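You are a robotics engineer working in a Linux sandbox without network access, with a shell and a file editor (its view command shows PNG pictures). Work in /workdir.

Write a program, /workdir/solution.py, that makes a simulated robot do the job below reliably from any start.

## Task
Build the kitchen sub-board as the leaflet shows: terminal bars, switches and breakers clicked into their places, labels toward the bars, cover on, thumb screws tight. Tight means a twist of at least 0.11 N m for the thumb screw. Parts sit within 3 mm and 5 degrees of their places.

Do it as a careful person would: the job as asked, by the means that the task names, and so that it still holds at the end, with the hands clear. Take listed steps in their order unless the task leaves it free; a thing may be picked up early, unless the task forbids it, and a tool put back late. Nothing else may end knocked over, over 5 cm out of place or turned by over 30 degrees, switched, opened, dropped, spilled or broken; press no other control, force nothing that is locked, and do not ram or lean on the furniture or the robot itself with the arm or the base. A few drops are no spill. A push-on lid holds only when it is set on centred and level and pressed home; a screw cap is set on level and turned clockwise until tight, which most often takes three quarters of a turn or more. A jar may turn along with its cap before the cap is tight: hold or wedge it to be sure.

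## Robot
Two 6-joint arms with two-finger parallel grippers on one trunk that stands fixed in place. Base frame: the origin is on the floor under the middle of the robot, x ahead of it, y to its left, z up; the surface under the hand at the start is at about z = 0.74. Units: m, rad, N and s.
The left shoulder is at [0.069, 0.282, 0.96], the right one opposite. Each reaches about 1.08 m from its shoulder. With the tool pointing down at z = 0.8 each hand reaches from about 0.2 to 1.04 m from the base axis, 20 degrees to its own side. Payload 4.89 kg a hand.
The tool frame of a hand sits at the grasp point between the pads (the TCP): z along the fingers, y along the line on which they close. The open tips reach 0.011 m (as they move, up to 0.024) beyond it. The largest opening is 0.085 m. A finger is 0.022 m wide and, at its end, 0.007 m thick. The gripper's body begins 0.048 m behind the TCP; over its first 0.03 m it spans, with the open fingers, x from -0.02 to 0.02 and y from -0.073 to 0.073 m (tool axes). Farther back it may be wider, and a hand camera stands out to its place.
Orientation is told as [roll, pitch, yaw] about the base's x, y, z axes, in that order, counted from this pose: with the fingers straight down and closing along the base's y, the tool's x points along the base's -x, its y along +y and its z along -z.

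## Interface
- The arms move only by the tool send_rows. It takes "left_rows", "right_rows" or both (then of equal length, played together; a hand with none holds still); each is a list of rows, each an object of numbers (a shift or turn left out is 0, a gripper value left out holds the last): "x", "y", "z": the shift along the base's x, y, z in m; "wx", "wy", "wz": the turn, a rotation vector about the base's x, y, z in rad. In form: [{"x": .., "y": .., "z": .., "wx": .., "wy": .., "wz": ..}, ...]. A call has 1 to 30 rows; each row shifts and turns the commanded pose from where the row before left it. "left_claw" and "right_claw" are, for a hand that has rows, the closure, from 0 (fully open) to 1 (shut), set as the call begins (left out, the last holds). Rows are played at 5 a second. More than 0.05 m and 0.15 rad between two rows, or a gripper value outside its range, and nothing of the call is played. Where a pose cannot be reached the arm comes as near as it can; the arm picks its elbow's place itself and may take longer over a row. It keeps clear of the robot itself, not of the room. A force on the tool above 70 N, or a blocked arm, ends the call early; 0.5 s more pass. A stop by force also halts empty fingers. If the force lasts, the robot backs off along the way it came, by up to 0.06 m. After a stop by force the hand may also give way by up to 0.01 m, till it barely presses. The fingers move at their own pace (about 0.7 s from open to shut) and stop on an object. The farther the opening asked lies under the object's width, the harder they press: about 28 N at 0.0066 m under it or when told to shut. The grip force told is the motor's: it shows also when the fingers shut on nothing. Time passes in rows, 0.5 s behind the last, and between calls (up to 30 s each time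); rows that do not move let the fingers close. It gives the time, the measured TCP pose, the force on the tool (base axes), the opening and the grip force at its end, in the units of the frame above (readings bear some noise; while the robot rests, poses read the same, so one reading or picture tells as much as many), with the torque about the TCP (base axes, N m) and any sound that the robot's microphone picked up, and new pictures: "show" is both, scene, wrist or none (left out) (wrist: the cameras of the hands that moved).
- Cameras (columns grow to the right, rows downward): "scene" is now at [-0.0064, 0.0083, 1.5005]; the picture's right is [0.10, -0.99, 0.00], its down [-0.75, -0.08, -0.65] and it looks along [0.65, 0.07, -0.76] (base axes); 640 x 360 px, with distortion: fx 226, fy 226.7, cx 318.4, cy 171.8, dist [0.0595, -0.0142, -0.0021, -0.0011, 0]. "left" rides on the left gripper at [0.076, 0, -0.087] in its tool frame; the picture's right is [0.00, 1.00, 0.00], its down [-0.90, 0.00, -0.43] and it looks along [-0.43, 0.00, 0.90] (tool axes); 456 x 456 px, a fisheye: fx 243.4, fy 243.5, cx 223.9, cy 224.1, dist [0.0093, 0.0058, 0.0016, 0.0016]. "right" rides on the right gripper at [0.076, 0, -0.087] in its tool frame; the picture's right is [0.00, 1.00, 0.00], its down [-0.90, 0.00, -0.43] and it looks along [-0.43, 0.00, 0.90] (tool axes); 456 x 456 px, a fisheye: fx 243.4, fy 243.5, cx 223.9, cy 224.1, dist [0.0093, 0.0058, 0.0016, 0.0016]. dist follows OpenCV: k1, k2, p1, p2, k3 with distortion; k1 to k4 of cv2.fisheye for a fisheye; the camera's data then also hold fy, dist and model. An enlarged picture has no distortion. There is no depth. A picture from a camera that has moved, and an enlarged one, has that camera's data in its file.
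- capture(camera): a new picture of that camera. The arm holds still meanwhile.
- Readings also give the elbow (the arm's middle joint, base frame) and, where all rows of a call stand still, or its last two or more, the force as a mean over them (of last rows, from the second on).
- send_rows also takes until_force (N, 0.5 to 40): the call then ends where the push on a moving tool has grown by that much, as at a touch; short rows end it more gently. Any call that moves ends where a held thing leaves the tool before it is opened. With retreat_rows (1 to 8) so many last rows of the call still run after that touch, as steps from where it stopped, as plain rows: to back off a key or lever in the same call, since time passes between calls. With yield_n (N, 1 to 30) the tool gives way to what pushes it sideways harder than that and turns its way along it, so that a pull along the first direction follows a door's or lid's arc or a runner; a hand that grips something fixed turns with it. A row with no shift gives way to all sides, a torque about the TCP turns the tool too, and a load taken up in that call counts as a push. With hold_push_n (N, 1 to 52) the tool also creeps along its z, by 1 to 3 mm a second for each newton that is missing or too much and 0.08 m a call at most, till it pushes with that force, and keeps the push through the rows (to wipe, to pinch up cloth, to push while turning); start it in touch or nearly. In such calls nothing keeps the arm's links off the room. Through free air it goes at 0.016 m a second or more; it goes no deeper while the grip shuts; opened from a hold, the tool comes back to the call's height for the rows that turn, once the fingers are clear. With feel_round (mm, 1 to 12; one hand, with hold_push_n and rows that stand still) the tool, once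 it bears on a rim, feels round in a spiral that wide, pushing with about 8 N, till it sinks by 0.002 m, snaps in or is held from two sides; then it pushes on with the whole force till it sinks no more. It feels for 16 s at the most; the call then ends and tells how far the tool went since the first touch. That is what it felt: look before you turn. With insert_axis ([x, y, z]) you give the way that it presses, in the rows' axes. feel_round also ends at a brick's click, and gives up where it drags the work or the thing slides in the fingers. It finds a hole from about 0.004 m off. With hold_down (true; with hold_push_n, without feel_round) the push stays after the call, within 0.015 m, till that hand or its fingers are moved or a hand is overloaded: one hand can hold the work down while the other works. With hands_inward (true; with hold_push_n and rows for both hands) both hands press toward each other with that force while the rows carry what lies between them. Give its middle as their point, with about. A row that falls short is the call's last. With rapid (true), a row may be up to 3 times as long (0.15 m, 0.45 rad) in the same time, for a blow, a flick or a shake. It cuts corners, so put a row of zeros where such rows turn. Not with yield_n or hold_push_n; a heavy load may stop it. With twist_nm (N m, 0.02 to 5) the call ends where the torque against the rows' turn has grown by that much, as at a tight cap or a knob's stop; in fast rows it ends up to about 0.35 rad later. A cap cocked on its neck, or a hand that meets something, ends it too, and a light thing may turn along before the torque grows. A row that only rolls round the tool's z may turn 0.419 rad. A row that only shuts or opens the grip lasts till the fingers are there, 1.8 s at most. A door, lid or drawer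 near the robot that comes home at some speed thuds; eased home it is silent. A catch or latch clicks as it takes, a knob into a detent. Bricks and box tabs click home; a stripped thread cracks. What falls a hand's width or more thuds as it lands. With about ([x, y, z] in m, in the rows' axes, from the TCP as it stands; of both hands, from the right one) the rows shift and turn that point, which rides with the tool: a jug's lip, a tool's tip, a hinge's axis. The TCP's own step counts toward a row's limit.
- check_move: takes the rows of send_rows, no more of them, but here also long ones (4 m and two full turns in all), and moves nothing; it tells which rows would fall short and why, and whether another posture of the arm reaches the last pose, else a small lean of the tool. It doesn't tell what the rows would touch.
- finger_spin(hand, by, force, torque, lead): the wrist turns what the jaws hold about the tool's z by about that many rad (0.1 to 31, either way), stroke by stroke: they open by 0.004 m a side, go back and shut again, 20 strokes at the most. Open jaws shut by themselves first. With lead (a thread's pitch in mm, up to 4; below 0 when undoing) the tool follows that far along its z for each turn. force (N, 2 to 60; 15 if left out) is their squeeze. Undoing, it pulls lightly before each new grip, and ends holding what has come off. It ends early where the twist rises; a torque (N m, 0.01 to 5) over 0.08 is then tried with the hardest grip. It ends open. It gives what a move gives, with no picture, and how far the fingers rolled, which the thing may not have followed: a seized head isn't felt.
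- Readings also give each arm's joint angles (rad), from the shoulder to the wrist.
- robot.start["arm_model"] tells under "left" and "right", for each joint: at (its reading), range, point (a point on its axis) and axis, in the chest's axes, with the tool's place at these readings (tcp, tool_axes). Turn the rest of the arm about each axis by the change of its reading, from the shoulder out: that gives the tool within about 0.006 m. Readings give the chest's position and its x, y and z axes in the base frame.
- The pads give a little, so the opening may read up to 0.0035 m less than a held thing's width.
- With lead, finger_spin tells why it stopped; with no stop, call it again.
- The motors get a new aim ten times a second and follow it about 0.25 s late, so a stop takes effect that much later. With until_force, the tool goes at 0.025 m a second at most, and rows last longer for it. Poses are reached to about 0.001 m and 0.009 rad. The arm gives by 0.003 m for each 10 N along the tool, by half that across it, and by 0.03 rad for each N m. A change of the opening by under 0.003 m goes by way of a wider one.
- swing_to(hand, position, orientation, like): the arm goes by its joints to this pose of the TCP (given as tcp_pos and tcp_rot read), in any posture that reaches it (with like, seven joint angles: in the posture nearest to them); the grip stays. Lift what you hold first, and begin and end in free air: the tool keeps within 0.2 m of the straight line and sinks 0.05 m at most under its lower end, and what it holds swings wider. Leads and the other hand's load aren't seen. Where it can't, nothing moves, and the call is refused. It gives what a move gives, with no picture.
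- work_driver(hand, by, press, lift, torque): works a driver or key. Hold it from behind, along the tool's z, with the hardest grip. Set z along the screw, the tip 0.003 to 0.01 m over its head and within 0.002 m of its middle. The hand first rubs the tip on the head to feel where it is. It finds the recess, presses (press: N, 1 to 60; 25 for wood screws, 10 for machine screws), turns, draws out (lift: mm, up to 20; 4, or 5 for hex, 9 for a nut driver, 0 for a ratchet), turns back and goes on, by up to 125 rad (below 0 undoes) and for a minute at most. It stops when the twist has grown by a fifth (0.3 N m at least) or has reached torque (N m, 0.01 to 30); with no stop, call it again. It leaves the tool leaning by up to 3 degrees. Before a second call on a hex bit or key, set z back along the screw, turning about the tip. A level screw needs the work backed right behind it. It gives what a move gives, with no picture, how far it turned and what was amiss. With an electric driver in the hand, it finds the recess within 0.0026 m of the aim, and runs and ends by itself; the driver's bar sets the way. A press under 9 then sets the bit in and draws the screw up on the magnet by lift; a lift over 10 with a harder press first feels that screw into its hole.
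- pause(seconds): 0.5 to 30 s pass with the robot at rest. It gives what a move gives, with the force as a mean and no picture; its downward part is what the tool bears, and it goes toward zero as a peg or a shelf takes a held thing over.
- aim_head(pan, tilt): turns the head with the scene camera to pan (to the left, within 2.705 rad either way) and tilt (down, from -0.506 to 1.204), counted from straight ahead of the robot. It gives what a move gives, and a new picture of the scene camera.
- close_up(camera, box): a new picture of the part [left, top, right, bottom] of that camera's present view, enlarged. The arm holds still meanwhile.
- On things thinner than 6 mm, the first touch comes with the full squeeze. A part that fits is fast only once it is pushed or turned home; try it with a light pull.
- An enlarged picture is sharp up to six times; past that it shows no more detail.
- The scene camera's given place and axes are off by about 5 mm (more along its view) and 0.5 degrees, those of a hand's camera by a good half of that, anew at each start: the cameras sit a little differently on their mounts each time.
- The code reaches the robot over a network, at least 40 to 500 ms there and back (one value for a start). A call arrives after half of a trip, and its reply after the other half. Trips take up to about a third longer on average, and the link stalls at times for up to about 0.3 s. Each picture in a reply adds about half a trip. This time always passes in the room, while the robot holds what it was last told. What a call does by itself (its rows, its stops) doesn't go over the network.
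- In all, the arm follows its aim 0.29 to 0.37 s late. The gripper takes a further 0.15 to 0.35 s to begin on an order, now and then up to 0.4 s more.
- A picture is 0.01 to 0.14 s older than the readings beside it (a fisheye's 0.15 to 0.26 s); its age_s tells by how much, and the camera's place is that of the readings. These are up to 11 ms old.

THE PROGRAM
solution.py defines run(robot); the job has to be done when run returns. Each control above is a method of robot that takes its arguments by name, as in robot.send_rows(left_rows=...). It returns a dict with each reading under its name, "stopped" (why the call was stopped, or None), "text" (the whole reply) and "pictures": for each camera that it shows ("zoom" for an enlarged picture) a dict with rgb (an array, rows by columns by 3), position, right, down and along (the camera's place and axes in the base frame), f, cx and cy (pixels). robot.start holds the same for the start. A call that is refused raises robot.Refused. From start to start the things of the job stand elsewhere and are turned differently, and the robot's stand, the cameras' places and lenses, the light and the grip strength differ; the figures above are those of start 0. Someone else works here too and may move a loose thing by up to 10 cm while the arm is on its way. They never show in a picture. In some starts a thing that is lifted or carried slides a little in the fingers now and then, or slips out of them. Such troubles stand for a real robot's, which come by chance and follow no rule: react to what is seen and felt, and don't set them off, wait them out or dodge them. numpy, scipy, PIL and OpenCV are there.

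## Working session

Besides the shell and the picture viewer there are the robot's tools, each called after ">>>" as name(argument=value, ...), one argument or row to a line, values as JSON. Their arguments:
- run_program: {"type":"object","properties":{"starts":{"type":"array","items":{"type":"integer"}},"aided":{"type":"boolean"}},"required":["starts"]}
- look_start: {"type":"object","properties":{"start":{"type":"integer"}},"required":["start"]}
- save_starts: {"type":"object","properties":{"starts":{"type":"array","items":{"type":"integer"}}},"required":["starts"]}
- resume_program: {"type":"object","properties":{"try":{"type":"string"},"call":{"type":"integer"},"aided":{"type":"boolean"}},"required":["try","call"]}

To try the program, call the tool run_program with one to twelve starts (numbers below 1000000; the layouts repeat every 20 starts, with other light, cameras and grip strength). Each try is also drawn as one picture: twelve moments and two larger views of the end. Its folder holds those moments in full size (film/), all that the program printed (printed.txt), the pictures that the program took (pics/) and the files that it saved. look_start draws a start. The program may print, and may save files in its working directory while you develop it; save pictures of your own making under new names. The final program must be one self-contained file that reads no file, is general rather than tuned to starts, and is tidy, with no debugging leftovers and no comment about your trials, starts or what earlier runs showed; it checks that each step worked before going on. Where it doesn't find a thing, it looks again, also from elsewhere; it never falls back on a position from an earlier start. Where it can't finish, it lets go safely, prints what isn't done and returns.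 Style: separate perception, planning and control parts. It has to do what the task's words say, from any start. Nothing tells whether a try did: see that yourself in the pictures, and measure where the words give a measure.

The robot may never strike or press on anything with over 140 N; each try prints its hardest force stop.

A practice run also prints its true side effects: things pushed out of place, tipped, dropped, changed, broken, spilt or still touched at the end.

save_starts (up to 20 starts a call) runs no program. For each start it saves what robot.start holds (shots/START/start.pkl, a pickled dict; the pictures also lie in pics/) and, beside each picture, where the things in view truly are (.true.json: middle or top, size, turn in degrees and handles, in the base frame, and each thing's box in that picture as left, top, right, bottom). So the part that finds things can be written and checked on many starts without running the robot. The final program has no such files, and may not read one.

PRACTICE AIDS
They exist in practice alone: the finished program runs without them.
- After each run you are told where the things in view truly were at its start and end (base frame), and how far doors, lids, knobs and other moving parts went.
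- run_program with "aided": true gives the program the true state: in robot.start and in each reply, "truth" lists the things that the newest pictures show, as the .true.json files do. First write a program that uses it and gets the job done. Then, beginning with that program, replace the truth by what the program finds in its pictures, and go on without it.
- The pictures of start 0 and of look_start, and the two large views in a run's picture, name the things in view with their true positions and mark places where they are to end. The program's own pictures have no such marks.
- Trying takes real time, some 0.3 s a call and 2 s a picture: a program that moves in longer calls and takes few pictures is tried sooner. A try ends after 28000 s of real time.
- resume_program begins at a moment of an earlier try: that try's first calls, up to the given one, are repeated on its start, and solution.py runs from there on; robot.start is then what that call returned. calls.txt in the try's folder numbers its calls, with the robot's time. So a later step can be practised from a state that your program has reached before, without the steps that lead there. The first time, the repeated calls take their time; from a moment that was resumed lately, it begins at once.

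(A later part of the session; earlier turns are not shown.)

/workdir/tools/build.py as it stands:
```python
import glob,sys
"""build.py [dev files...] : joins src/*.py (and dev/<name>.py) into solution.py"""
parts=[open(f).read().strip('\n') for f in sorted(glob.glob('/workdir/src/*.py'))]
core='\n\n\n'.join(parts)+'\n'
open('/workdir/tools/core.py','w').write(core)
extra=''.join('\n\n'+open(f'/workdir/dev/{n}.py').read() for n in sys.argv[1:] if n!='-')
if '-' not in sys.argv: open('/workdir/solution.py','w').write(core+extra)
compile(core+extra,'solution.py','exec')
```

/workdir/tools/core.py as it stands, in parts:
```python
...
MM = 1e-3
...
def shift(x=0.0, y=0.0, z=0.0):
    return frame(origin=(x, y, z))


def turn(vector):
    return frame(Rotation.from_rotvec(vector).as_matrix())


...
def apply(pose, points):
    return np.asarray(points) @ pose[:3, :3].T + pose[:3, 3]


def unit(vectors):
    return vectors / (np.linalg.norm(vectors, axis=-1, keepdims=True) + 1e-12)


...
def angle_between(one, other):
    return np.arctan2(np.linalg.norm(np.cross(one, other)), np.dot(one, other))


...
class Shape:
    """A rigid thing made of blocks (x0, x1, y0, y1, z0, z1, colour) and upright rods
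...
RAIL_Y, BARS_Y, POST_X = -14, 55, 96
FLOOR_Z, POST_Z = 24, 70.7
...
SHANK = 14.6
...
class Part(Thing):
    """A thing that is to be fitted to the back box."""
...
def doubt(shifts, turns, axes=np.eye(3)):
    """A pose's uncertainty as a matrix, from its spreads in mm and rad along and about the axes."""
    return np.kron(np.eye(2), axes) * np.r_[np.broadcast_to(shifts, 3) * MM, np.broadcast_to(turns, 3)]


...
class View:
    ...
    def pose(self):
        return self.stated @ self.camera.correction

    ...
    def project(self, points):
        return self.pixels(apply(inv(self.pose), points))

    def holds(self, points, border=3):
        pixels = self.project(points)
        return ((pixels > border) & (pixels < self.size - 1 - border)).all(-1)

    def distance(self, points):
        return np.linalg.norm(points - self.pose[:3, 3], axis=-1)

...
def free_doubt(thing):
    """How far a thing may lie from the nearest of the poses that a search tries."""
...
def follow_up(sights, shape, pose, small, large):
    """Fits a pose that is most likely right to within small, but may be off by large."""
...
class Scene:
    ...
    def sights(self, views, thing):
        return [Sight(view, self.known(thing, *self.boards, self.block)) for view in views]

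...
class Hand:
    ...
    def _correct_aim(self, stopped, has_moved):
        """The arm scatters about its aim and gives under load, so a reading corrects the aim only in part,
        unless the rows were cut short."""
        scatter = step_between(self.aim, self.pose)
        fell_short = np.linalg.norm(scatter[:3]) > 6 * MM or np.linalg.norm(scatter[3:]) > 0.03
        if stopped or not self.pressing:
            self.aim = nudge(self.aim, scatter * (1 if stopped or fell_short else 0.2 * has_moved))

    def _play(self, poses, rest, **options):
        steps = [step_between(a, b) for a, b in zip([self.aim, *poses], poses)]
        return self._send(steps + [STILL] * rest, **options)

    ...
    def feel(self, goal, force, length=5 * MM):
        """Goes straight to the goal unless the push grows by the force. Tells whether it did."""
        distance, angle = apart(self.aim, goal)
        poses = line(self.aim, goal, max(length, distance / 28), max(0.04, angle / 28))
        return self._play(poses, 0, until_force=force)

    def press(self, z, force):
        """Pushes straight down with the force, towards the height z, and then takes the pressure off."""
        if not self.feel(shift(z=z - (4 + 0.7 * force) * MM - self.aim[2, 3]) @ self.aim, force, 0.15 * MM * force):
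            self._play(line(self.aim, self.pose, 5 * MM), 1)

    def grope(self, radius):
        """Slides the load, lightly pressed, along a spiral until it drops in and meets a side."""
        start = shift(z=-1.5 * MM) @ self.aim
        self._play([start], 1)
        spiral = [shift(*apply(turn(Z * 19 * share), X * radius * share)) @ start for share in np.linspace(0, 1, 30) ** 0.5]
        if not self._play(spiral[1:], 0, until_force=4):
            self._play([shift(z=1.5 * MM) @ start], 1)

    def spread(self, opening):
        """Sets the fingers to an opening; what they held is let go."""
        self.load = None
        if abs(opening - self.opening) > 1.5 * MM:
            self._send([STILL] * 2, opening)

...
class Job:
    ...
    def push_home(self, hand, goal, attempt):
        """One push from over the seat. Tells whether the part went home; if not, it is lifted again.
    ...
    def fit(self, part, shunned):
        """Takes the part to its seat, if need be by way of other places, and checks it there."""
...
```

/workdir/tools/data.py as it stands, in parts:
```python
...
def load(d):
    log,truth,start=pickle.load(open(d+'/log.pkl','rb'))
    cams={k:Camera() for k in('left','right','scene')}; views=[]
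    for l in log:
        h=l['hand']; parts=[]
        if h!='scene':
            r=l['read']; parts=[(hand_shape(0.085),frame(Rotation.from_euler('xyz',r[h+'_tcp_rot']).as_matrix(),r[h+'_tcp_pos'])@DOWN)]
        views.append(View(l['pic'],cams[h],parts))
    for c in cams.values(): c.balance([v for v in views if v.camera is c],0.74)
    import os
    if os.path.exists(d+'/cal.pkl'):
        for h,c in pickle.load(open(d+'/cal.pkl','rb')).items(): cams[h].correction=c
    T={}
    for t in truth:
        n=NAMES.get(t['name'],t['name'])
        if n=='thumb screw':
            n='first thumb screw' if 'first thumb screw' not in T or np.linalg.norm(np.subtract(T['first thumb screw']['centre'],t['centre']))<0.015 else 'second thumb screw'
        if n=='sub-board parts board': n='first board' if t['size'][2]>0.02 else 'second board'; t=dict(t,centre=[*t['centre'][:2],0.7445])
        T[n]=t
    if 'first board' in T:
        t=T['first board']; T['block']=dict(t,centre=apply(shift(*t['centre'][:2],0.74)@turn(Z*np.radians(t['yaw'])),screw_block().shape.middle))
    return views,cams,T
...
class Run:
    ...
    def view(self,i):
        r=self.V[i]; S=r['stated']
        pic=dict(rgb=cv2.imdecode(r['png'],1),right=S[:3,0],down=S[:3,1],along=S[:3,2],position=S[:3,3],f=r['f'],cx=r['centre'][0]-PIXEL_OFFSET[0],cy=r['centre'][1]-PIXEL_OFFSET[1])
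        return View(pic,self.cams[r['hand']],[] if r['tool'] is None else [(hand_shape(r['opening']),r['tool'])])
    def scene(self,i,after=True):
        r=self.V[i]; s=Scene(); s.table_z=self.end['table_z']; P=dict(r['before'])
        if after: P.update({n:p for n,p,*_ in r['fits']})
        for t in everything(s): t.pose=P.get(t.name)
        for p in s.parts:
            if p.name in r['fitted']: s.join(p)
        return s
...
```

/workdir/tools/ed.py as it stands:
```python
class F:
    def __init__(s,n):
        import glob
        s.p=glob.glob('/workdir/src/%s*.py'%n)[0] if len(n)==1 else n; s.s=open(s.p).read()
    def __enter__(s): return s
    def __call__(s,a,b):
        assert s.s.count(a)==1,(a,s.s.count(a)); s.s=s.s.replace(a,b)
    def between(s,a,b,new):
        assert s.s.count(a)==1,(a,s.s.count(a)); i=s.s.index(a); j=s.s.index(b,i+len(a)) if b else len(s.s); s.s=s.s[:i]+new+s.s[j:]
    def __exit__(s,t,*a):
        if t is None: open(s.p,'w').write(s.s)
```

```bash
cd /workdir/tools && python - <<'E'
import pickle
for r in ('017_start303','018_start303','017_start216','017_start309'):
    L=pickle.load(open('../runs/%s/log.pkl'%r,'rb')); last={}
    print(r)
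    for i,v in enumerate(L['views']):
        for n in ('purple hob breaker','orange oven breaker','red main switch','yellow light breaker'):
            t=v['truth'].get(n)
            if t and 'cover' not in v['fitted'] and len(v['fitted'])>=8:
                k=(t[0]['centre'][2],t[0]['tilt'],tuple(t[0]['size']),tuple(t[0]['foot_top_z']))
                if last.get(n)!=k: print('  ',i,v['n'],n,k); last[n]=k
E
grep -B22 "JOIN hob" ../runs/017_start303/log.txt | cut -c1-170 | tail -14
```

```text
017_start303
   116 357 purple hob breaker (0.802, 0, (0.018, 0.082, 0.076), (0.764, 0.84))
   116 357 orange oven breaker (0.802, 0, (0.018, 0.082, 0.076), (0.764, 0.84))
   116 357 red main switch (0.802, 0, (0.036, 0.082, 0.076), (0.764, 0.84))
   116 357 yellow light breaker (0.802, 0, (0.018, 0.082, 0.076), (0.764, 0.84))
   139 444 yellow light breaker (0.802, 1, (0.018, 0.082, 0.076), (0.764, 0.84))
   141 458 red main switch (0.802, 1, (0.036, 0.082, 0.076), (0.764, 0.84))
   141 458 yellow light breaker (0.802, 3, (0.018, 0.082, 0.076), (0.764, 0.841))
   142 463 orange oven breaker (0.802, 1, (0.018, 0.082, 0.076), (0.764, 0.84))
   142 463 red main switch (0.802, 0, (0.036, 0.082, 0.076), (0.764, 0.84))
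   142 463 yellow light breaker (0.802, 0, (0.018, 0.082, 0.076), (0.764, 0.84))
   143 468 orange oven breaker (0.802, 0, (0.018, 0.082, 0.076), (0.764, 0.84))
   143 468 red main switch (0.802, 1, (0.036, 0.082, 0.076), (0.764, 0.84))
   143 468 yellow light breaker (0.802, 1, (0.018, 0.082, 0.076), (0.764, 0.84))
   144 473 orange oven breaker (0.802, 1, (0.018, 0.082, 0.076), (0.764, 0.84))
   144 473 red main switch (0.802, 0, (0.036, 0.082, 0.076), (0.764, 0.84))
   145 476 orange oven breaker (0.802, 0, (0.018, 0.082, 0.076), (0.764, 0.84))
   147 488 orange oven breaker (0.802, 1, (0.018, 0.082, 0.076), (0.764, 0.84))
   151 512 yellow light breaker (0.802, 2, (0.018, 0.082, 0.076), (0.764, 0.84))
   157 548 purple hob breaker (0.802, 1, (0.018, 0.082, 0.076), (0.764, 0.84))
   159 560 purple hob breaker (0.802, 0, (0.018, 0.082, 0.076), (0.764, 0.84))
   161 572 yellow light breaker (0.802, 1, (0.018, 0.082, 0.076), (0.764, 0.84))
   163 585 yellow light breaker (0.802, 0, (0.018, 0.082, 0.076), (0.764, 0.84))
   178 637 red main switch (0.803, 1, (0.036, 0.082, 0.076), (0.764, 0.842))
   178 637 yellow light breaker (0.802, 1, (0.018, 0.082, 0.076), (0.764, 0.84))
   180 649 orange oven breaker (0.802, 0, (0.018, 0.082, 0.076), (0.764, 0.84))
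   180 649 red main switch (0.804, 2, (0.036, 0.082, 0.076), (0.764, 0.843))
   182 661 orange oven breaker (0.802, 1, (0.018, 0.082, 0.076), (0.764, 0.84))
   182 661 yellow light breaker (0.802, 2, (0.018, 0.082, 0.076), (0.764, 0.84))
   184 673 purple hob breaker (0.802, 1, (0.018, 0.082, 0.076), (0.764, 0.84))
   188 699 purple hob breaker (0.802, 0, (0.018, 0.082, 0.076), (0.764, 0.84))
   188 699 yellow light breaker (0.802, 0, (0.018, 0.082, 0.076), (0.764, 0.84))
   190 711 orange oven breaker (0.802, 0, (0.018, 0.082, 0.076), (0.764, 0.84))
   190 711 yellow light breaker (0.802, 2, (0.018, 0.082, 0.076), (0.764, 0.84))
   194 736 orange oven breaker (0.802, 1, (0.018, 0.082, 0.076), (0.764, 0.84))
   194 736 yellow light breaker (0.802, 1, (0.018, 0.082, 0.076), (0.764, 0.84))
   211 800 yellow light breaker (0.802, 2, (0.018, 0.082, 0.076), (0.764, 0.84))
   213 812 purple hob breaker (0.802, 1, (0.018, 0.082, 0.076), (0.764, 0.84))
   213 812 red main switch (0.803, 2, (0.036, 0.082, 0.076), (0.764, 0.843))
   215 824 purple hob breaker (0.802, 0, (0.018, 0.082, 0.076), (0.764, 0.84))
   215 824 yellow light breaker (0.802, 1, (0.018, 0.082, 0.076), (0.764, 0.841))
   217 836 yellow light breaker (0.802, 2, (0.018, 0.082, 0.076), (0.764, 0.841))
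   219 848 orange oven breaker (0.802, 0, (0.018, 0.082, 0.076), (0.764, 0.84))
   219 848 red main switch (0.804, 2, (0.036, 0.082, 0.076), (0.764, 0.843))
   223 872 yellow light breaker (0.802, 3, (0.018, 0.082, 0.076), (0.764, 0.841))
   225 884 yellow light breaker (0.802, 5, (0.018, 0.082, 0.076), (0.764, 0.841))
   229 900 yellow light breaker (0.802, 4, (0.018, 0.082, 0.076), (0.764, 0.841))
   242 939 yellow light breaker (0.802, 5, (0.018, 0.082, 0.076), (0.764, 0.841))
   244 951 yellow light breaker (0.802, 4, (0.018, 0.082, 0.076), (0.764, 0.841))
   246 954 yellow light breaker (0.802, 5, (0.018, 0.082, 0.076), (0.764, 0.841))
   247 955 yellow light breaker (0.802, 4, (0.018, 0.082, 0.076), (0.764, 0.841))
   248 968 yellow light breaker (0.802, 5, (0.018, 0.082, 0.076), (0.764, 0.841))
   254 995 purple hob breaker (0.802, 1, (0.018, 0.082, 0.076), (0.764, 0.84))
   254 995 yellow light breaker (0.802, 6, (0.018, 0.082, 0.076), (0.764, 0.841))
   256 1007 yellow light breaker (0.802, 4, (0.018, 0.082, 0.076), (0.764, 0.841))
   258 1019 red main switch (0.803, 2, (0.036, 0.082, 0.076), (0.764, 0.843))
   258 1019 yellow light breaker (0.802, 5, (0.018, 0.082, 0.076), (0.764, 0.841))
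   260 1023 yellow light breaker (0.802, 6, (0.018, 0.082, 0.076), (0.764, 0.841))
018_start303
   0 359 purple hob breaker (0.805, 1, (0.018, 0.082, 0.076), (0.766, 0.843))
   0 359 orange oven breaker (0.802, 1, (0.018, 0.082, 0.076), (0.764, 0.84))
   0 359 red main switch (0.802, 0, (0.036, 0.082, 0.076), (0.764, 0.84))
   0 359 yellow light breaker (0.802, 1, (0.018, 0.082, 0.076), (0.764, 0.84))
   8 381 orange oven breaker (0.802, 0, (0.018, 0.082, 0.076), (0.764, 0.84))
   8 381 yellow light breaker (0.802, 0, (0.018, 0.082, 0.076), (0.764, 0.84))
   10 387 purple hob breaker (0.804, 1, (0.018, 0.082, 0.076), (0.766, 0.843))
   10 387 orange oven breaker (0.802, 1, (0.018, 0.082, 0.076), (0.764, 0.84))
   10 387 yellow light breaker (0.802, 1, (0.018, 0.082, 0.076), (0.764, 0.84))
   12 393 purple hob breaker (0.804, 2, (0.018, 0.082, 0.076), (0.766, 0.843))
   14 399 purple hob breaker (0.804, 0, (0.018, 0.082, 0.076), (0.766, 0.843))
   14 399 red main switch (0.802, 1, (0.036, 0.082, 0.076), (0.764, 0.84))
   14 399 yellow light breaker (0.802, 2, (0.018, 0.082, 0.076), (0.764, 0.841))
   16 405 purple hob breaker (0.804, 2, (0.018, 0.082, 0.076), (0.766, 0.843))
   16 405 yellow light breaker (0.802, 1, (0.018, 0.082, 0.076), (0.764, 0.84))
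   18 411 red main switch (0.802, 1, (0.036, 0.082, 0.076), (0.764, 0.841))
   20 417 purple hob breaker (0.804, 1, (0.018, 0.082, 0.076), (0.766, 0.843))
   20 417 red main switch (0.802, 0, (0.036, 0.082, 0.076), (0.764, 0.84))
   20 417 yellow light breaker (0.802, 0, (0.018, 0.082, 0.076), (0.764, 0.84))
   22 423 yellow light breaker (0.802, 1, (0.018, 0.082, 0.076), (0.764, 0.84))
   24 429 purple hob breaker (0.804, 0, (0.018, 0.082, 0.076), (0.766, 0.843))
   24 429 orange oven breaker (0.802, 0, (0.018, 0.082, 0.076), (0.764, 0.84))
   24 429 red main switch (0.802, 1, (0.036, 0.082, 0.076), (0.764, 0.841))
   24 429 yellow light breaker (0.802, 0, (0.018, 0.082, 0.076), (0.764, 0.84))
   26 435 purple hob breaker (0.804, 1, (0.018, 0.082, 0.076), (0.766, 0.843))
   26 435 orange oven breaker (0.802, 1, (0.018, 0.082, 0.076), (0.764, 0.84))
   26 435 red main switch (0.802, 0, (0.036, 0.082, 0.076), (0.764, 0.84))
   26 435 yellow light breaker (0.802, 2, (0.018, 0.082, 0.076), (0.764, 0.84))
   28 441 yellow light breaker (0.802, 2, (0.018, 0.082, 0.076), (0.764, 0.841))
   30 447 yellow light breaker (0.802, 0, (0.018, 0.082, 0.076), (0.764, 0.84))
   32 453 yellow light breaker (0.802, 1, (0.018, 0.082, 0.076), (0.764, 0.84))
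   34 459 red main switch (0.802, 1, (0.036, 0.082, 0.076), (0.764, 0.84))
   34 459 yellow light breaker (0.802, 0, (0.018, 0.082, 0.076), (0.764, 0.84))
   36 464 yellow light breaker (0.802, 1, (0.018, 0.082, 0.076), (0.764, 0.84))
   38 470 orange oven breaker (0.802, 0, (0.018, 0.082, 0.076), (0.764, 0.84))
   38 470 yellow light breaker (0.802, 0, (0.018, 0.082, 0.076), (0.764, 0.84))
   40 476 orange oven breaker (0.802, 1, (0.018, 0.082, 0.076), (0.764, 0.84))
   40 476 yellow light breaker (0.802, 1, (0.018, 0.082, 0.076), (0.764, 0.84))
   42 481 purple hob breaker (0.804, 0, (0.018, 0.082, 0.076), (0.766, 0.843))
017_start216
   85 256 purple hob breaker (0.802, 0, (0.018, 0.082, 0.076), (0.764, 0.84))
   85 256 orange oven breaker (0.802, 0, (0.018, 0.082, 0.076), (0.764, 0.84))
   85 256 red main switch (0.802, 1, (0.036, 0.082, 0.076), (0.764, 0.841))
   85 256 yellow light breaker (0.802, 0, (0.018, 0.082, 0.076), (0.764, 0.84))
   112 366 red main switch (0.802, 0, (0.036, 0.082, 0.076), (0.764, 0.841))
   113 371 red main switch (0.802, 1, (0.036, 0.082, 0.076), (0.764, 0.841))
017_start309
   98 288 purple hob breaker (0.802, 0, (0.018, 0.082, 0.076), (0.764, 0.84))
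   98 288 orange oven breaker (0.802, 0, (0.018, 0.082, 0.076), (0.764, 0.84))
   98 288 red main switch (0.802, 0, (0.036, 0.082, 0.076), (0.764, 0.84))
   98 288 yellow light breaker (0.804, 0, (0.018, 0.082, 0.076), (0.766, 0.842))
   117 356 yellow light breaker (0.804, 1, (0.018, 0.082, 0.076), (0.766, 0.842))
   118 360 yellow light breaker (0.804, 0, (0.018, 0.082, 0.076), (0.766, 0.842))
   119 364 yellow light breaker (0.804, 1, (0.018, 0.082, 0.076), (0.766, 0.842))
   120 368 yellow light breaker (0.804, 0, (0.018, 0.082, 0.076), (0.766, 0.842))
   121 375 yellow light breaker (0.804, 1, (0.018, 0.082, 0.076), (0.766, 0.842))
   122 382 yellow light breaker (0.804, 3, (0.018, 0.082, 0.076), (0.765, 0.842))
   123 389 yellow light breaker (0.804, 4, (0.018, 0.082, 0.076), (0.765, 0.842))
   124 394 yellow light breaker (0.803, 3, (0.018, 0.082, 0.076), (0.764, 0.842))
   125 399 yellow light breaker (0.803, 1, (0.018, 0.082, 0.076), (0.764, 0.842))
   126 404 yellow light breaker (0.803, 1, (0.018, 0.082, 0.076), (0.764, 0.841))
   129 419 red main switch (0.802, 1, (0.036, 0.082, 0.076), (0.764, 0.84))
   129 419 yellow light breaker (0.803, 1, (0.018, 0.082, 0.076), (0.764, 0.842))
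   131 431 red main switch (0.802, 1, (0.036, 0.082, 0.076), (0.764, 0.841))
   131 431 yellow light breaker (0.803, 3, (0.018, 0.082, 0.076), (0.764, 0.842))
   133 443 red main switch (0.802, 0, (0.036, 0.082, 0.076), (0.764, 0.84))
   133 443 yellow light breaker (0.803, 1, (0.018, 0.082, 0.076), (0.764, 0.841))
   135 450 red main switch (0.802, 1, (0.036, 0.082, 0.076), (0.764, 0.84))
203   604     r 18 {'until_force': 4} [611.6 -42.3 841.8] F [0 0 -0] Tz 0.02 w44.9 g22  
204   604   see hob break v70 e0.89 c0.59 s0.8 [612.5 -37.1 811.0] y-111.1 t0.0 | true d[-0.5 -0.1 -1.0] y-111 t0
204   604   held True [-0.1 0.0 -0.2] [-0 -4 -1]
205   604   see back box v71 e0.74 c0.67 s0.6 [628.9 -30.9 774.8] y-111.2 t0.0 | true d[-1.1 0.1 -0.2] y-111 t0
206   607     r 2 {'until_force': 4} [612.1 -39.0 841.0] F [-0 0 -1] Tz -0.02 w44.9 g24  
207   609     r 10 {'until_force': 18.0} [611.9 -38.9 831.5] F [-0 -0 -1] Tz -0.01 w44.9 g22 9: F changed by as much as was asked; th snap
207   609   pressed -0.4 [0.2 0.3 -0.4]
208   611     r 7 {'until_force': 5} [611.9 -39.0 831.6] F [-0 -0 -1] Tz -0.04 w44.9 g23 4: F changed by as much as was asked; th 
208   611   push True [0.4 -0.3 -0.3 -1.9 3.3 4.7]
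209   612     r 2 {'right_claw': 0.42} [611.9 -38.9 831.6] F [-0 -0 -0] Tz 0.03 w49.2 g0  
211   616     r 2 {'right_claw': 0.29} [608.8 -38.9 871.0] F [-0 -1 -1] Tz 0.01 w60.6 g0  
212   616   see back box v72 e0.75 c0.68 s0.8 [629.4 -30.6 775.3] y-111.1 t0.0 | true d[-0.6 0.4 0.3] y-111 t0
212   616   see hob break v72 e0.80 c0.62 s1.0 [613.2 -33.7 801.2] y-110.8 t0.0 | true d[-0.8 0.3 -0.8] y-111 t0
212   616   JOIN hob breaker [-0.3 -0.1 -0.2 -1.2 0.7 5.0]
```

```bash
cd /workdir && grep -B26 "JOIN light" runs/017_start309/log.txt | cut -c1-170 | tail -22; grep -h "snap\|pop" runs/017_start*/log.txt | cut -c1-150 | grep -v "until_force': 1[0-9]" | head -20
```

```text
265   631   see light bre v92 e0.90 c0.73 s1.0 [725.7 -293.0 786.0] y-84.9 t0.1 | true d[-0.3 0.0 -1.0] y-85 t0
266   632     r 2 {'until_force': 4} [725.9 -298.5 848.2] F [0 0 1] Tz 0.01 w59.6 g0  
267   635     r 7 {'until_force': 4} [726.1 -299.6 815.5] F [0 -0 -1] Tz 0.01 w59.6 g0  
268   637     r 3 {'right_claw': 1.0} [726.4 -298.9 815.5] F [-0 0 0] Tz -0.01 w44.8 g41  
269   639     r 6 {'until_force': 8} [726.3 -298.9 841.1] F [0 0 -1] Tz 0.01 w44.8 g41  
271   645   see light bre v93 e0.96 c0.68 s0.8 [529.2 30.1 902.1] y-178.1 t0.0 | true d[-0.8 1.1 -1.9] y-178 t0
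271   645   held True [0.9 1.0 0.6] [-2 7 -2]
272   645   see back box v94 e0.79 c0.68 s0.5 [591.6 16.6 775.4] y-178.2 t0.0 | true d[-0.4 0.6 0.4] y-178 t0
274   653     r 19 {'until_force': 4} [520.6 27.9 842.6] F [-2 0 0] Tz 0.01 w44.8 g41  
275   653   see light bre v95 e0.96 c0.67 s0.8 [526.3 28.9 812.3] y-178.0 t0.0 | true d[-0.7 0.9 -1.7] y-178 t1
275   653   held True [-0.1 0.1 -0.0] [-0 -1 -0]
276   653   see back box v96 e0.69 c0.68 s0.4 [591.4 16.7 775.0] y-178.2 t0.0 | true d[-0.6 0.7 0.0] y-178 t0
277   656     r 2 {'until_force': 4} [522.8 28.0 842.2] F [-0 -1 -1] Tz -0.01 w44.8 g40  
278   658     r 10 {'until_force': 18.0} [522.5 27.9 831.8] F [-0 1 -5] Tz -0.07 w44.8 g41 8: F changed by as much as was asked; th snap
278   658   pressed 0.7 [-0.4 -0.1 0.7]
279   660     r 7 {'until_force': 5} [522.5 27.7 832.7] F [-2 -1 -1] Tz 0.00 w44.8 g40 4: F changed by as much as was asked; th 
279   660   push True [0.1 0.1 1.6 -0.3 -2.5 2.9]
280   661     r 2 {'right_claw': 0.42} [522.8 28.6 831.7] F [0 -1 -1] Tz 0.00 w50.3 g0  
282   665     r 2 {'right_claw': 0.29} [522.8 28.4 872.0] F [-0 0 -0] Tz 0.02 w60.2 g0  
283   665   see back box v97 e0.83 c0.71 s0.7 [591.5 16.4 775.3] y-178.2 t0.1 | true d[-0.5 0.4 0.3] y-178 t0
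283   665   see light bre v97 e0.86 c0.66 s1.0 [528.3 28.5 803.1] y-178.1 t0.0 | true d[-0.7 0.5 -0.9] y-178 t0
283   665   JOIN light breaker [-0.4 -0.1 1.8 -1.4 4.9 1.3]
145   481     r 2 {'until_force': 4} [635.8 22.4 849.7] F [-0 -0 -2] Tz -0.03 w44.8 g23  pop
152   490     r 9 {'until_force': 23.04} [636.7 25.4 829.7] F [-0 -1 0] Tz 0.05 w44.8 g24 9: F changed by as much as was asked; th snap
178   552     r 7 {'until_force': 5} [624.1 -10.7 844.4] F [1 -0 -2] Tz -0.02 w45.0 g23  pop
242   673     r 10 {'until_force': 20.52} [605.1 -56.6 830.0] F [-0 1 -8] Tz 0.14 w44.8 g22 7: F changed by as much as was asked; th snap
243   675     r 7 {'until_force': 5} [604.4 -56.4 840.1] F [-1 -2 -0] Tz -0.01 w44.8 g22  pop
255   693     r 9 {'until_force': 23.04} [604.9 -57.1 829.7] F [0 -0 2] Tz -0.03 w44.8 g23 8: F changed by as much as was asked; th snap
279   747     r 7 {'until_force': 5} [598.9 -70.7 840.0] F [-1 -1 -1] Tz -0.04 w44.7 g23  pop
291   765     r 10 {'until_force': 20.52} [598.9 -71.3 829.8] F [2 0 -7] Tz 0.05 w44.7 g23 8: F changed by as much as was asked; th snap
292   767     r 7 {'until_force': 5} [598.6 -70.9 838.8] F [0 -1 -0] Tz -0.04 w44.7 g23  pop
298   776     r 10 {'until_force': 21.78} [598.6 -70.7 830.3] F [3 -1 -8] Tz 0.01 w44.7 g23 8: F changed by as much as was asked; th snap
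299   779     r 7 {'until_force': 5} [598.5 -70.7 838.9] F [-1 -2 -1] Tz -0.10 w44.7 g23  pop
305   787     r 9 {'until_force': 23.04} [598.3 -71.3 829.9] F [2 -1 -8] Tz -0.05 w44.7 g23 8: F changed by as much as was asked; th snap
306   789     r 7 {'until_force': 5} [597.8 -70.9 840.0] F [0 -1 -1] Tz -0.03 w44.7 g23  pop
312   798     r 9 {'until_force': 24.3} [599.0 -71.0 829.7] F [-4 1 1] Tz 0.17 w44.7 g23 8: F changed by as much as was asked; th snap
336   850     r 7 {'until_force': 5} [590.4 -88.6 838.9] F [1 0 -1] Tz 0.00 w45.1 g22  pop
348   869     r 10 {'until_force': 20.52} [591.4 -89.3 829.8] F [0 -0 1] Tz 0.04 w45.1 g24 8: F changed by as much as was asked; th snap
128   382     r 2 {'until_force': 4} [644.8 29.7 849.1] F [0 -0 -2] Tz -0.02 w44.6 g40  pop
135   390     r 9 {'until_force': 23.04} [646.3 31.6 830.7] F [1 0 1] Tz 0.03 w44.6 g40 9: F changed by as much as was asked; th snap
168   444     r 10 {'until_force': 20.52} [609.1 30.4 831.6] F [-0 -0 2] Tz -0.14 w45.0 g40 9: F changed by as much as was asked; th snap
192   493     r 7 {'until_force': 5} [576.1 28.1 839.9] F [0 -0 -1] Tz 0.01 w44.8 g40  pop
```

```bash
cd /workdir && awk '$1>=228 && $1<=316' runs/017_start303/log.txt | grep -v "see \|held" | cut -c1-150 | head -90; grep -c pop runs/017_start*/log.txt; grep -c snap runs/017_start*/log.txt
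```

```text
229   655     r 2 {'until_force': 4} [606.0 -57.0 841.0] F [0 0 -1] Tz 0.00 w44.8 g24  
230   657     r 10 {'until_force': 18.0} [605.4 -56.0 834.3] F [-1 -3 0] Tz 0.01 w44.8 g22 7: F changed by as much as was asked; th 
230   657   pressed 3.4 [-0.2 0.1 3.4]
231   658     r 4 {'until_force': 7} [606.0 -56.1 840.2] F [-2 -3 -2] Tz 0.04 w44.8 g23  
231   658   push False [1.0 0.3 9.3 -0.2 2.0 2.3]
232   660     r 1 {'until_force': 4} [604.4 -58.7 841.0] F [0 0 -1] Tz -0.04 w44.8 g23  
235   663     r 2 {'until_force': 4} [604.2 -56.4 840.8] F [0 0 -1] Tz 0.00 w44.8 g23  
236   665     r 10 {'until_force': 19.26} [604.9 -55.9 833.7] F [-0 -2 -3] Tz 0.04 w44.8 g23 7: F changed by as much as was asked; th 
236   665   pressed 3.0 [-0.3 0.2 3.0]
237   667     r 4 {'until_force': 7} [604.4 -55.6 840.5] F [-1 -2 -1] Tz 0.01 w44.8 g23  
237   667   push False [-0.6 0.7 9.8 -1.5 -4.7 4.8]
238   668     r 1 {'until_force': 4} [603.9 -57.6 842.6] F [-0 0 -1] Tz -0.01 w44.8 g22  
241   671     r 1 {'until_force': 4} [605.1 -57.2 841.1] F [-0 -0 -2] Tz 0.02 w44.8 g23  
242   673     r 10 {'until_force': 20.52} [605.1 -56.6 830.0] F [-0 1 -8] Tz 0.14 w44.8 g22 7: F changed by as much as was asked; th snap
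242   673   pressed -0.4 [-0.1 -0.1 -0.4]
243   675     r 7 {'until_force': 5} [604.4 -56.4 840.1] F [-1 -2 -0] Tz -0.01 w44.8 g22  pop
244   677     r 2 {'until_force': 7} [604.3 -56.4 844.0] F [-0 -1 -2] Tz 0.02 w44.8 g23  
244   677   push False [-0.6 0.0 13.6 6.8 5.3 -6.1]
245   678     r 1 {'until_force': 4} [604.2 -59.6 843.2] F [-1 0 0] Tz 0.00 w44.8 g22  
248   681     r 2 {'until_force': 4} [605.2 -56.6 841.4] F [-0 -1 0] Tz 0.02 w44.8 g22  
249   683     r 10 {'until_force': 21.78} [605.2 -56.3 833.8] F [-4 -2 1] Tz -0.04 w44.8 g23 8: F changed by as much as was asked; th 
249   683   pressed 3.4 [-0.1 0.1 3.4]
250   685     r 4 {'until_force': 7} [605.1 -56.5 839.7] F [-0 -1 -1] Tz 0.01 w44.8 g22  
250   685   push False [0.4 0.4 9.3 -4.9 -5.6 3.1]
251   686     r 1 {'until_force': 4} [604.3 -59.7 839.9] F [1 -0 -1] Tz 0.00 w44.8 g22  
254   690     r 2 {'until_force': 4} [603.8 -57.3 840.5] F [-1 1 -1] Tz -0.02 w44.8 g23  
255   693     r 9 {'until_force': 23.04} [604.9 -57.1 829.7] F [0 -0 2] Tz -0.03 w44.8 g23 8: F changed by as much as was asked; th snap
255   693   pressed -0.4 [-0.0 0.4 -0.3]
256   694     r 7 {'until_force': 5} [604.6 -57.1 829.9] F [3 -0 -1] Tz 0.02 w44.8 g22 4: F changed by as much as was asked; th 
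256   694   push True [-0.1 -0.5 -0.2 4.6 -4.6 -2.6]
257   696     r 2 {'right_claw': 0.42} [603.7 -56.1 830.2] F [-0 0 0] Tz 0.04 w49.0 g0  
259   700     r 2 {'right_claw': 0.29} [601.5 -61.6 871.6] F [-0 -1 -1] Tz -0.01 w60.3 g0  
260   700   JOIN oven breaker [-0.4 -0.0 -0.3 2.6 0.7 -3.6]
260   700 == fitting the socket breaker
260   700   plan right seat w45/59 tcp [6 0 68] z [0.00 0.00 -1.00] lean 0.04/0.00 roll 1.9/0.8 3s
262   713     r 2 {'right_claw': 0.31} [591.6 -425.5 886.4] F [-1 0 0] Tz 0.05 w58.5 g0  
266   717     r 2 {'until_force': 4} [590.4 -427.6 848.7] F [0 0 0] Tz 0.01 w58.5 g0  
267   719     r 7 {'until_force': 4} [590.0 -426.6 814.4] F [1 0 -0] Tz 0.02 w58.5 g0  
268   722     r 3 {'right_claw': 1.0} [590.1 -426.6 814.8] F [1 -0 -0] Tz 0.00 w44.7 g22  
269   724     r 6 {'until_force': 8} [589.4 -427.4 840.9] F [-0 -0 -1] Tz 0.00 w44.7 g23  
274   738     r 18 {'until_force': 4} [596.7 -73.3 839.9] F [0 0 -1] Tz -0.04 w44.7 g23  
277   742     r 2 {'until_force': 4} [598.4 -70.9 839.6] F [-1 -2 -0] Tz -0.09 w44.7 g23  
278   745     r 10 {'until_force': 18.0} [599.0 -71.2 829.9] F [2 0 -8] Tz 0.00 w44.7 g23 8: F changed by as much as was asked; th snap
278   745   pressed -0.2 [0.4 -0.2 -0.2]
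279   747     r 7 {'until_force': 5} [598.9 -70.7 840.0] F [-1 -1 -1] Tz -0.04 w44.7 g23  pop
280   748     r 2 {'until_force': 7} [599.0 -70.7 843.0] F [-1 0 -1] Tz -0.03 w44.7 g23  
280   748   push False [-0.3 0.4 12.9 -3.0 1.7 2.0]
281   749     r 1 {'until_force': 4} [598.4 -72.6 842.6] F [0 -1 -1] Tz 0.02 w44.7 g22  
284   754     r 2 {'until_force': 4} [599.1 -71.0 843.3] F [-1 -2 -1] Tz -0.10 w44.7 g23  
285   756     r 10 {'until_force': 19.26} [599.2 -71.3 833.3] F [1 -4 -0] Tz 0.17 w44.7 g23 8: F changed by as much as was asked; th 
285   756   pressed 3.1 [0.4 0.2 3.1]
286   758     r 4 {'until_force': 7} [598.5 -71.0 841.4] F [-0 0 -1] Tz 0.01 w44.7 g23  
286   758   push False [-0.6 0.2 11.2 4.3 -0.7 -3.3]
287   759     r 1 {'until_force': 4} [597.8 -72.8 840.9] F [0 -0 -1] Tz 0.02 w44.7 g23  
290   763     r 1 {'until_force': 4} [598.6 -70.9 841.0] F [-0 0 -2] Tz -0.02 w44.7 g23  
291   765     r 10 {'until_force': 20.52} [598.9 -71.3 829.8] F [2 0 -7] Tz 0.05 w44.7 g23 8: F changed by as much as was asked; th snap
291   765   pressed -0.4 [0.3 -0.1 -0.4]
292   767     r 7 {'until_force': 5} [598.6 -70.9 838.8] F [0 -1 -0] Tz -0.04 w44.7 g23  pop
293   768     r 2 {'until_force': 7} [598.8 -71.1 842.8] F [0 0 -1] Tz 0.01 w44.7 g23  
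293   768   push False [-0.2 -0.0 12.6 -0.7 -0.1 -2.1]
294   770     r 1 {'until_force': 4} [598.1 -72.8 842.9] F [-1 -0 0] Tz 0.02 w44.7 g22  
297   774     r 2 {'until_force': 4} [599.0 -70.7 841.4] F [-2 -3 1] Tz -0.04 w44.7 g23  
298   776     r 10 {'until_force': 21.78} [598.6 -70.7 830.3] F [3 -1 -8] Tz 0.01 w44.7 g23 8: F changed by as much as was asked; th snap
298   776   pressed 0.2 [-0.1 0.1 0.2]
299   779     r 7 {'until_force': 5} [598.5 -70.7 838.9] F [-1 -2 -1] Tz -0.10 w44.7 g23  pop
300   780     r 2 {'until_force': 7} [598.5 -70.8 842.0] F [-0 -1 -2] Tz -0.04 w44.7 g23  
300   780   push False [-0.4 0.2 11.9 3.6 0.2 0.3]
301   781     r 1 {'until_force': 4} [597.4 -71.6 841.7] F [-1 0 -1] Tz 0.01 w44.7 g23  
304   785     r 2 {'until_force': 4} [597.7 -70.8 842.3] F [1 -1 -1] Tz -0.01 w44.7 g22  
305   787     r 9 {'until_force': 23.04} [598.3 -71.3 829.9] F [2 -1 -8] Tz -0.05 w44.7 g23 8: F changed by as much as was asked; th snap
305   787   pressed -0.1 [0.4 0.0 -0.1]
306   789     r 7 {'until_force': 5} [597.8 -70.9 840.0] F [0 -1 -1] Tz -0.03 w44.7 g23  pop
307   791     r 2 {'until_force': 7} [597.8 -71.2 842.8] F [0 -0 -1] Tz -0.02 w44.7 g22  
307   791   push False [-0.7 -0.4 12.8 5.5 6.6 2.3]
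308   792     r 1 {'until_force': 4} [597.8 -73.3 842.2] F [-0 1 -1] Tz -0.03 w44.7 g23  
311   796     r 2 {'until_force': 4} [598.7 -71.3 841.0] F [0 -1 -1] Tz 0.01 w44.7 g22  
312   798     r 9 {'until_force': 24.3} [599.0 -71.0 829.7] F [-4 1 1] Tz 0.17 w44.7 g23 8: F changed by as much as was asked; th snap
312   798   pressed -0.5 [0.6 0.6 -0.5]
313   800     r 7 {'until_force': 5} [599.0 -71.0 829.8] F [-1 0 1] Tz 0.08 w44.7 g23 5: F changed by as much as was asked; th 
313   800   push True [0.5 -0.4 -0.4 -4.3 4.4 -1.1]
314   802     r 2 {'right_claw': 0.42} [599.6 -71.3 829.8] F [-0 -0 0] Tz 0.04 w49.5 g0  
316   805     r 2 {'right_claw': 0.29} [596.5 -69.6 871.7] F [0 -0 -0] Tz -0.04 w60.2 g0  
runs/017_start216/log.txt:0
runs/017_start303/log.txt:8
runs/017_start309/log.txt:3
runs/017_start216/log.txt:8
runs/017_start303/log.txt:16
runs/017_start309/log.txt:11
```

```bash
cd /workdir/tools && export OMP_NUM_THREADS=1 OPENBLAS_NUM_THREADS=1 && grep -n "screw" tab.txt | head -12; cat > s3.py <<'E'
from data import *
res=[]
for tag,idx in (('216',(117,118,126,127,128,129)),('309',(136,137,143,144))):
    R=Run('/workdir/runs/017_start'+tag)
    for i in idx:
        v=R.view(i); f=R.V[i]['fits'][0][1]
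        t=min(R.V[i]['truth']['thumb screw'],key=lambda t:np.linalg.norm(np.array(t['centre'])-f[:3,3]))
        top=t['foot_top_z'][1]-0.74+R.end['table_z']; c=np.array([*t['centre'][:2],top])
        g=cv2.GaussianBlur(v.rgb,(0,0),1.0)
        # top disc: maximise the radial step
        ang=np.linspace(0,2*np.pi,120,endpoint=False); d=np.c_[np.cos(ang),np.sin(ang),0*ang]
        best=[]
        for r in np.arange(7.2,8.5,0.05):
          for dx in np.arange(-2,2.01,0.1):
            for dy in np.arange(-2,2.01,0.1):
                p=c+np.array([dx,dy,0])*MM
                P=v.project(np.r_[p+d*(r-0.15)*MM,p+d*(r+0.15)*MM]).astype(np.float32)
                s=cv2.remap(g,P[:,:1],P[:,1:],cv2.INTER_LINEAR)[:,0]
                best.append((np.sqrt(np.linalg.norm(s[120:]-s[:120],axis=1)).mean(),r,dx,dy))
        b=max(best); p=c+np.array([b[2],b[3],0])*MM
        # silhouette: sideways radius and the lower rim
        eye=v.pose[:3,3]; u=unit((eye-p)*(1,1,0)); w=np.cross(Z,u)
        def edge(a,bb,n=80):
            P=v.project(np.linspace(a,bb,n)).astype(np.float32); s=cv2.remap(g,P[:,:1],P[:,1:],cv2.INTER_LINEAR)[:,0].sum(1); return np.diff(s).argmax()/(n-1)
        side=[7.5+3*edge(p-Z*z*MM+s*w*7.5*MM,p-Z*z*MM+s*w*10.5*MM) for z in (3,6,9) for s in (1,-1)]
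        low=[]
        for a in np.linspace(-0.6,0.6,13):
            q=p+(np.cos(a)*u+np.sin(a)*w)*9*MM; low.append(7+10*edge(q-7*MM*Z,q-17*MM*Z))
        print(tag,i,'view %.0f deg'%np.degrees(angle_between(eye-p,Z)),'disc r %.2f'%b[1],np.round(b[2:],1),'side',np.round(side,1),'low',np.round(low,1))
E
python s3.py
```

```text
216 117 view 17 deg disc r 8.20 [ 0.4 -0.6] side [9.3 8.3 9.3 8.2 9.5 9.3] low [14.5 12.4 10.7 11.1 12.2 12.2 12.6 11.8 11.8 12.1 15.6 15.7 10.2]
216 118 view 28 deg disc r 7.95 [ 0.  -0.5] side [9.4 8.  9.5 7.7 9.4 9.3] low [13.8 13.8 12.6 11.9 12.2 13.2 12.4 11.9 12.4 13.2 13.7 13.8 10.8]
216 126 view 18 deg disc r 8.25 [-0.1 -1. ] side [8.9 8.2 9.4 9.1 9.6 8.1] low [12.8 10.5 11.8 12.3 11.9 11.8 12.1 11.7  9.7 11.6 15.7 15.  10.3]
216 127 view 27 deg disc r 7.95 [-1.  -0.8] side [9.5 8.1 9.4 7.7 9.4 8.9] low [11.8 12.4 11.6 11.8 11.6 12.2 12.6 12.1 10.3 16.1 13.2 13.6  8.4]
216 128 view 15 deg disc r 8.00 [-0.4 -1.2] side [9.4 8.8 9.6 8.7 9.7 8.8] low [10.5  7.   7.   8.  15.2 11.1  7.5  7.1  9.2  9.4  8.1  7.9  9.2]
216 129 view 24 deg disc r 8.00 [-0.5 -1. ] side [9.3 8.8 9.5 8.8 9.4 9.4] low [11.9 10.8 10.5 14.1 14.  13.5 11.7 10.  12.1 11.4 10.2 11.4 11.8]
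309 136 view 21 deg disc r 8.20 [0.3 0.4] side [9.4 8.6 9.7 9.2 9.6 9.2] low [11.6 12.1  9.7 14.1 14.3 13.2 12.4 11.8 12.2 13.1 13.2 12.7 12.7]
309 137 view 32 deg disc r 8.00 [0.2 0.9] side [9.2 9.6 9.5 9.6 9.4 9.6] low [12.3 12.2 12.3 13.5 13.6 12.3 12.4 12.4 13.2 12.3 12.3 12.1 12.3]
309 143 view 21 deg disc r 8.20 [0.4 0.8] side [8.7 9.  9.  9.1 9.4 9.4] low [14.2 12.3 14.7 15.6 14.7 13.8 13.1 12.6 13.2 14.2 12.3 12.2 13.7]
309 144 view 35 deg disc r 8.00 [-0.2  0.7] side [9.1 9.1 9.5 9.2 9.5 9.3] low [13.6 12.6 12.2 13.5 13.5 13.3 12.9 12.4 14.6 14.3 15.1 14.5 15.5]grep: tab.txt: No such file or directory
```

```bash
cd /workdir/tools && export OMP_NUM_THREADS=1 OPENBLAS_NUM_THREADS=1 && ls ../*.txt ../tools/*.txt; cat > s4.py <<'E'
from data import *
views,cams,T=load('/workdir/runs/009_start104')
for k in T:
    if 'screw' in k: print(T[k])
t=next(T[k] for k in T if 'screw' in k and T[k]['tilt']>30); c=np.array(t['centre']); ims=[]
for v in views:
    if v.holds(c,10):
        p=v.project(c); s=v.f/v.distance(c)*0.025
        ims.append((s,cv2.resize(cv2.getRectSubPix(v.rgb,(int(2*s),int(2*s)),tuple(map(float,p))),(300,300),interpolation=cv2.INTER_CUBIC)))
ims=[i for s,i in sorted(ims,key=lambda a:-a[0])][:4]
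cv2.imwrite('../view/a.png',np.clip(np.hstack(ims)*1.5,0,255)[...,::-1])
E
python s4.py
```

```text
../tab.txt
../tools/s1.txt
../tools/s2.txt
{'name': 'thumb screw', 'centre': [0.717, 0.197, 0.749], 'size': [0.019, 0.019, 0.028], 'yaw': -2.0, 'tilt': 90, 'foot_top_z': [0.738, 0.761]}
{'name': 'thumb screw', 'centre': [0.808, 0.497, 0.754], 'size': [0.019, 0.019, 0.028], 'yaw': 6.0, 'tilt': 0, 'foot_top_z': [0.74, 0.768]}[ WARN:0@0.816] global loadsave.cpp:1063 imwrite_ Unsupported depth image for selected encoder is fallbacked to CV_8U.
```

View /workdir/view/a.png

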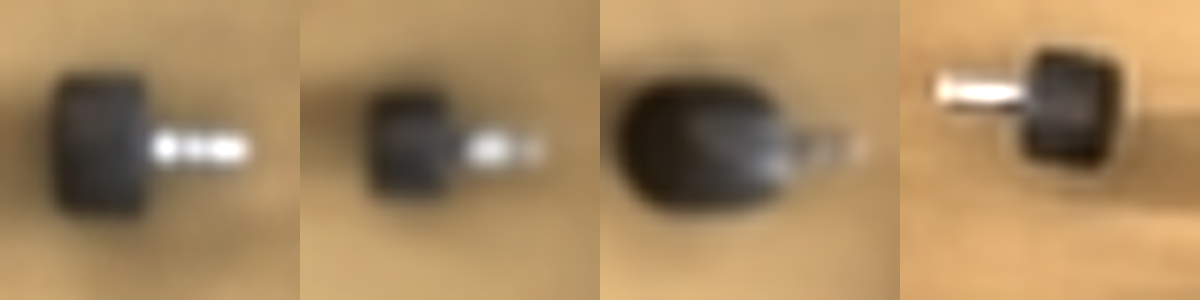

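```bash
cd /workdir && export OMP_NUM_THREADS=1 OPENBLAS_NUM_THREADS=1 && PYTHONPATH=tools python - <<'E'
from ed import F
with F('b') as r:
    r("SHANK = 14.6\nSCREW_HEAD = 18.3 * MM","SCREW_HEAD = 18.3 * MM")
    r('''    shape = Shape(rods=[(0, 0, 2.5, 0, SHANK, "steel"), (0, 0, 9, SHANK, 27, "dark")], spacing=1.0)
''','''    rods = [(0, 0, 2.5, 0, 14, "steel"), (0, 0, 8, 14, 28, "dark"), (0, 0, 9.2, 15.5, 26.8, "dark")]
''')
    r('''    return Part(name, shape, "dark", ups=(Z, X, -Z), symmetry=12, seat=shift(x * MM, RAIL_Y * MM, (POST_Z - 6) * MM),
                lead_in=(0, 0, 13 * MM), push=3, lean=1.0, pinches=((1, (-6, 6, -9.2, 9.2, SHANK, 27), 0),),
                rests=(X, -X))''','''    return Part(name, Shape(rods=rods, spacing=1.0), "dark", ups=(Z, X, -Z), symmetry=12,
                seat=shift(x * MM, RAIL_Y * MM, (POST_Z - 6) * MM), lead_in=(0, 0, 13 * MM), push=2.5, mouth=7 * MM,
                lean=1.0, pinches=((1, (-6, 6, -9.2, 9.2, 15, 27), 0),), rests=(X, -X))''')
    r("    pull: float = 0.0           # the pull that it must bear once it has clicked in\n","    mouth: float = 0.0          # for one that sits loosely: the height over its seat under which it is guided\n")
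    r("push=18, pull=5,","push=22,")
    r("push=12, pull=3,","push=12,")
    r("push=3, lean=0.3,","push=2.5, mouth=18 * MM, lean=0.3,")
with F('d') as r:
    r("loosely=not part.pull","loosely=part.mouth > 0")
    r('''def free_doubt(thing):
    """How far a thing may lie from the nearest of the poses that a search tries."""''','''def free_doubt(thing, odd=False):
    """How far a thing may lie from the nearest of the poses that a search tries: usual or odd ones."""''')
    r('''    tilt = min(0.15, 7 / size)
    return doubt((0.08 * size + 1, 0.08 * size + 1, 4), (tilt, tilt, 0.1))''','''    tilt = 0.003 if thing.symmetry > 2 and not odd else min(0.15, 7 / size)
    return doubt((0.08 * size + 1, 0.08 * size + 1, 4), (tilt, tilt, 0.1)) * (2 if odd else 1)''')
    r("free_doubt(thing) * (2 if odd else 1), rough)","free_doubt(thing, odd), rough)")
    r("pose, small, large = thing.pose, doubt(1, 0.02), free_doubt(thing)","pose, large = thing.pose, free_doubt(thing)\n            small = np.minimum(doubt(1, 0.02), large)")
with F('f') as r:
    r.between("    def grope(self","    def spread(self",'''    def jiggle(self):
        """Lets the load sink under a light push while the hand draws small circles."""
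        circles = [shift(*apply(turn(Z * k * np.pi / 3), X * 1.2 * MM)) @ self.aim for k in range(23)]
        self._play([*circles, self.aim], 0, hold_push_n=1.5)
        self.aim = shift(z=self.pose[2, 3] - self.aim[2, 3]) @ self.aim

''')
    r('''        self._correct_aim(bool(reply["stopped"]), np.any(steps))''','''        if "hold_push_n" in options:
            self.aim[2, 3] = self.pose[2, 3]
        self._correct_aim(bool(reply["stopped"]), np.any(steps))''')
    r('''hold_push_n=1.5)
        self.aim = shift(z=self.pose[2, 3] - self.aim[2, 3]) @ self.aim
''','''hold_push_n=1.5)
''')
with F('g') as r:
    r.between("    def push_home(self","    def fit(self",'''    def push_home(self, hand, goal, attempt):
        """One push from over the seat. Tells whether the part went home; if not, it is lifted again.
        Later attempts aim a little to one side or another."""
        part = hand.load
        goal = shift(*self.scene.box.pose[:3, :2] @ AIMS[attempt] * MM) @ goal
        hand.feel(shift(z=min(part.lead_in[2], hand.aim[2, 3] - goal[2, 3])) @ goal, 4, 2 * MM)
        if (self.ease_in if part.mouth else self.click_in)(hand, goal[2, 3]):
            return True
        hand.feel(shift(z=goal[2, 3] + part.lead_in[2] - hand.aim[2, 3]) @ hand.aim, 7, 2 * MM)
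        return False

    @staticmethod
    def click_in(hand, z):
        """Pushes the hand down to the height z. Tells whether its load has clicked in or bears a light pull."""
        part = hand.load
        for force in (part.push, 1.3 * part.push):
            hand.press(z, force)
            if part.clicked:
                return hand.pose[2, 3] - z < 2.5 * MM
        if hand.pose[2, 3] - z < 1.2 * MM and hand.feel(shift(z=5 * MM) @ hand.aim, 3, 0.3 * MM):
            hand.press(z, part.push)
            return True
        return False

    @staticmethod
    def ease_in(hand, z):
        """Lowers the hand to the height z, jiggling the load once it is guided. Tells whether it got there."""
        hand.press(z, hand.load.push)
        for _ in range(3):
            if 2.5 * MM < hand.pose[2, 3] - z < hand.load.mouth:
                hand.jiggle()
        return hand.pose[2, 3] - z <= 2.5 * MM

''')
    r("if part.pull or part.pose is None","if not part.mouth or part.pose is None")
    r("for attempt in range(10):","for attempt in range(len(AIMS)):")
    r("TRIES = 4\n","""AIMS = ((0, 0), (0.7, 0), (-0.7, 0), (0, 0.7), (0, -0.7), (0, 0), (1, 0.8), (-1, -0.8), (1, -0.8), (-1, 0.8),
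        (1.5, 0), (-1.5, 0))
TRIES = 4
""")
E
grep -n "SHANK\|\.pull" src/*.py; python tools/build.py - ; cd tools; cat > s5.py <<'E'
from data import *
for tag,idx in (('216',(117,118,126,127,128,129)),('309',(136,137,143,144))):
    R=Run('/workdir/runs/017_start'+tag); prev=None
    for i in idx:
        v=R.view(i); s=R.scene(i,False); name=R.V[i]['fits'][0][0]; p=next(p for p in s.parts if p.name==name)
        if prev and prev[0]==name: p.pose=prev[1]
        else: p.pose=shift(*p.pose[:3,3])
        t=min(R.V[i]['truth']['thumb screw'],key=lambda t:np.linalg.norm(np.array(t['centre'])-p.middle)); b=p.middle
        f=follow_up(s.sights([v],p),p.shape,p.pose,np.minimum(doubt(1,0.02),free_doubt(p)),free_doubt(p)); p.pose=f.pose; prev=name,p.pose
        print(tag,i,'e%.2f c%.2f'%(f.edges,f.colours),(b-t['centre'])*1e3,(p.middle-t['centre'])*1e3,'tilt %.1f'%np.degrees(angle_between(p.pose[:3,2],Z)),'tz %.1f'%(s.table_z*1e3-740))
E
python s5.py
```

```text
216 117 e0.70 c0.88 [-1.27  0.02 -1.15] [ 0.44 -0.54 -1.6 ] tilt 0.1 tz -0.1
216 118 e0.87 c0.88 [ 0.44 -0.54 -1.6 ] [ 0.39 -0.35 -1.73] tilt 0.1 tz -0.1
216 126 e0.72 c0.75 [-2.18 -2.82  6.82] [-1.96 -2.64  6.9 ] tilt 0.0 tz -0.1
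216 127 e0.66 c0.73 [-1.96 -2.64  6.9 ] [-2.44 -2.14  6.65] tilt 0.0 tz -0.1
216 128 e0.66 c0.75 [-2.44 -2.14  6.65] [-2.2  -2.14  6.65] tilt 0.0 tz -0.1
216 129 e0.67 c0.69 [-2.2  -2.14  6.65] [-2.37 -2.33  6.45] tilt 0.0 tz -0.1
309 136 e0.81 c0.85 [ 1.43  0.63 -0.46] [ 0.39 -0.38 -3.3 ] tilt 0.1 tz -0.7
309 137 e0.84 c0.84 [ 0.39 -0.38 -3.3 ] [ 0.87 -0.26 -3.19] tilt 0.1 tz -0.7
309 143 e0.88 c0.83 [0.8  1.86 0.16] [ 1.15  1.08 -4.07] tilt 0.0 tz -0.7
309 144 e0.88 c0.81 [ 1.15  1.08 -4.07] [ 1.64  0.78 -3.74] tilt 0.0 tz -0.7
```

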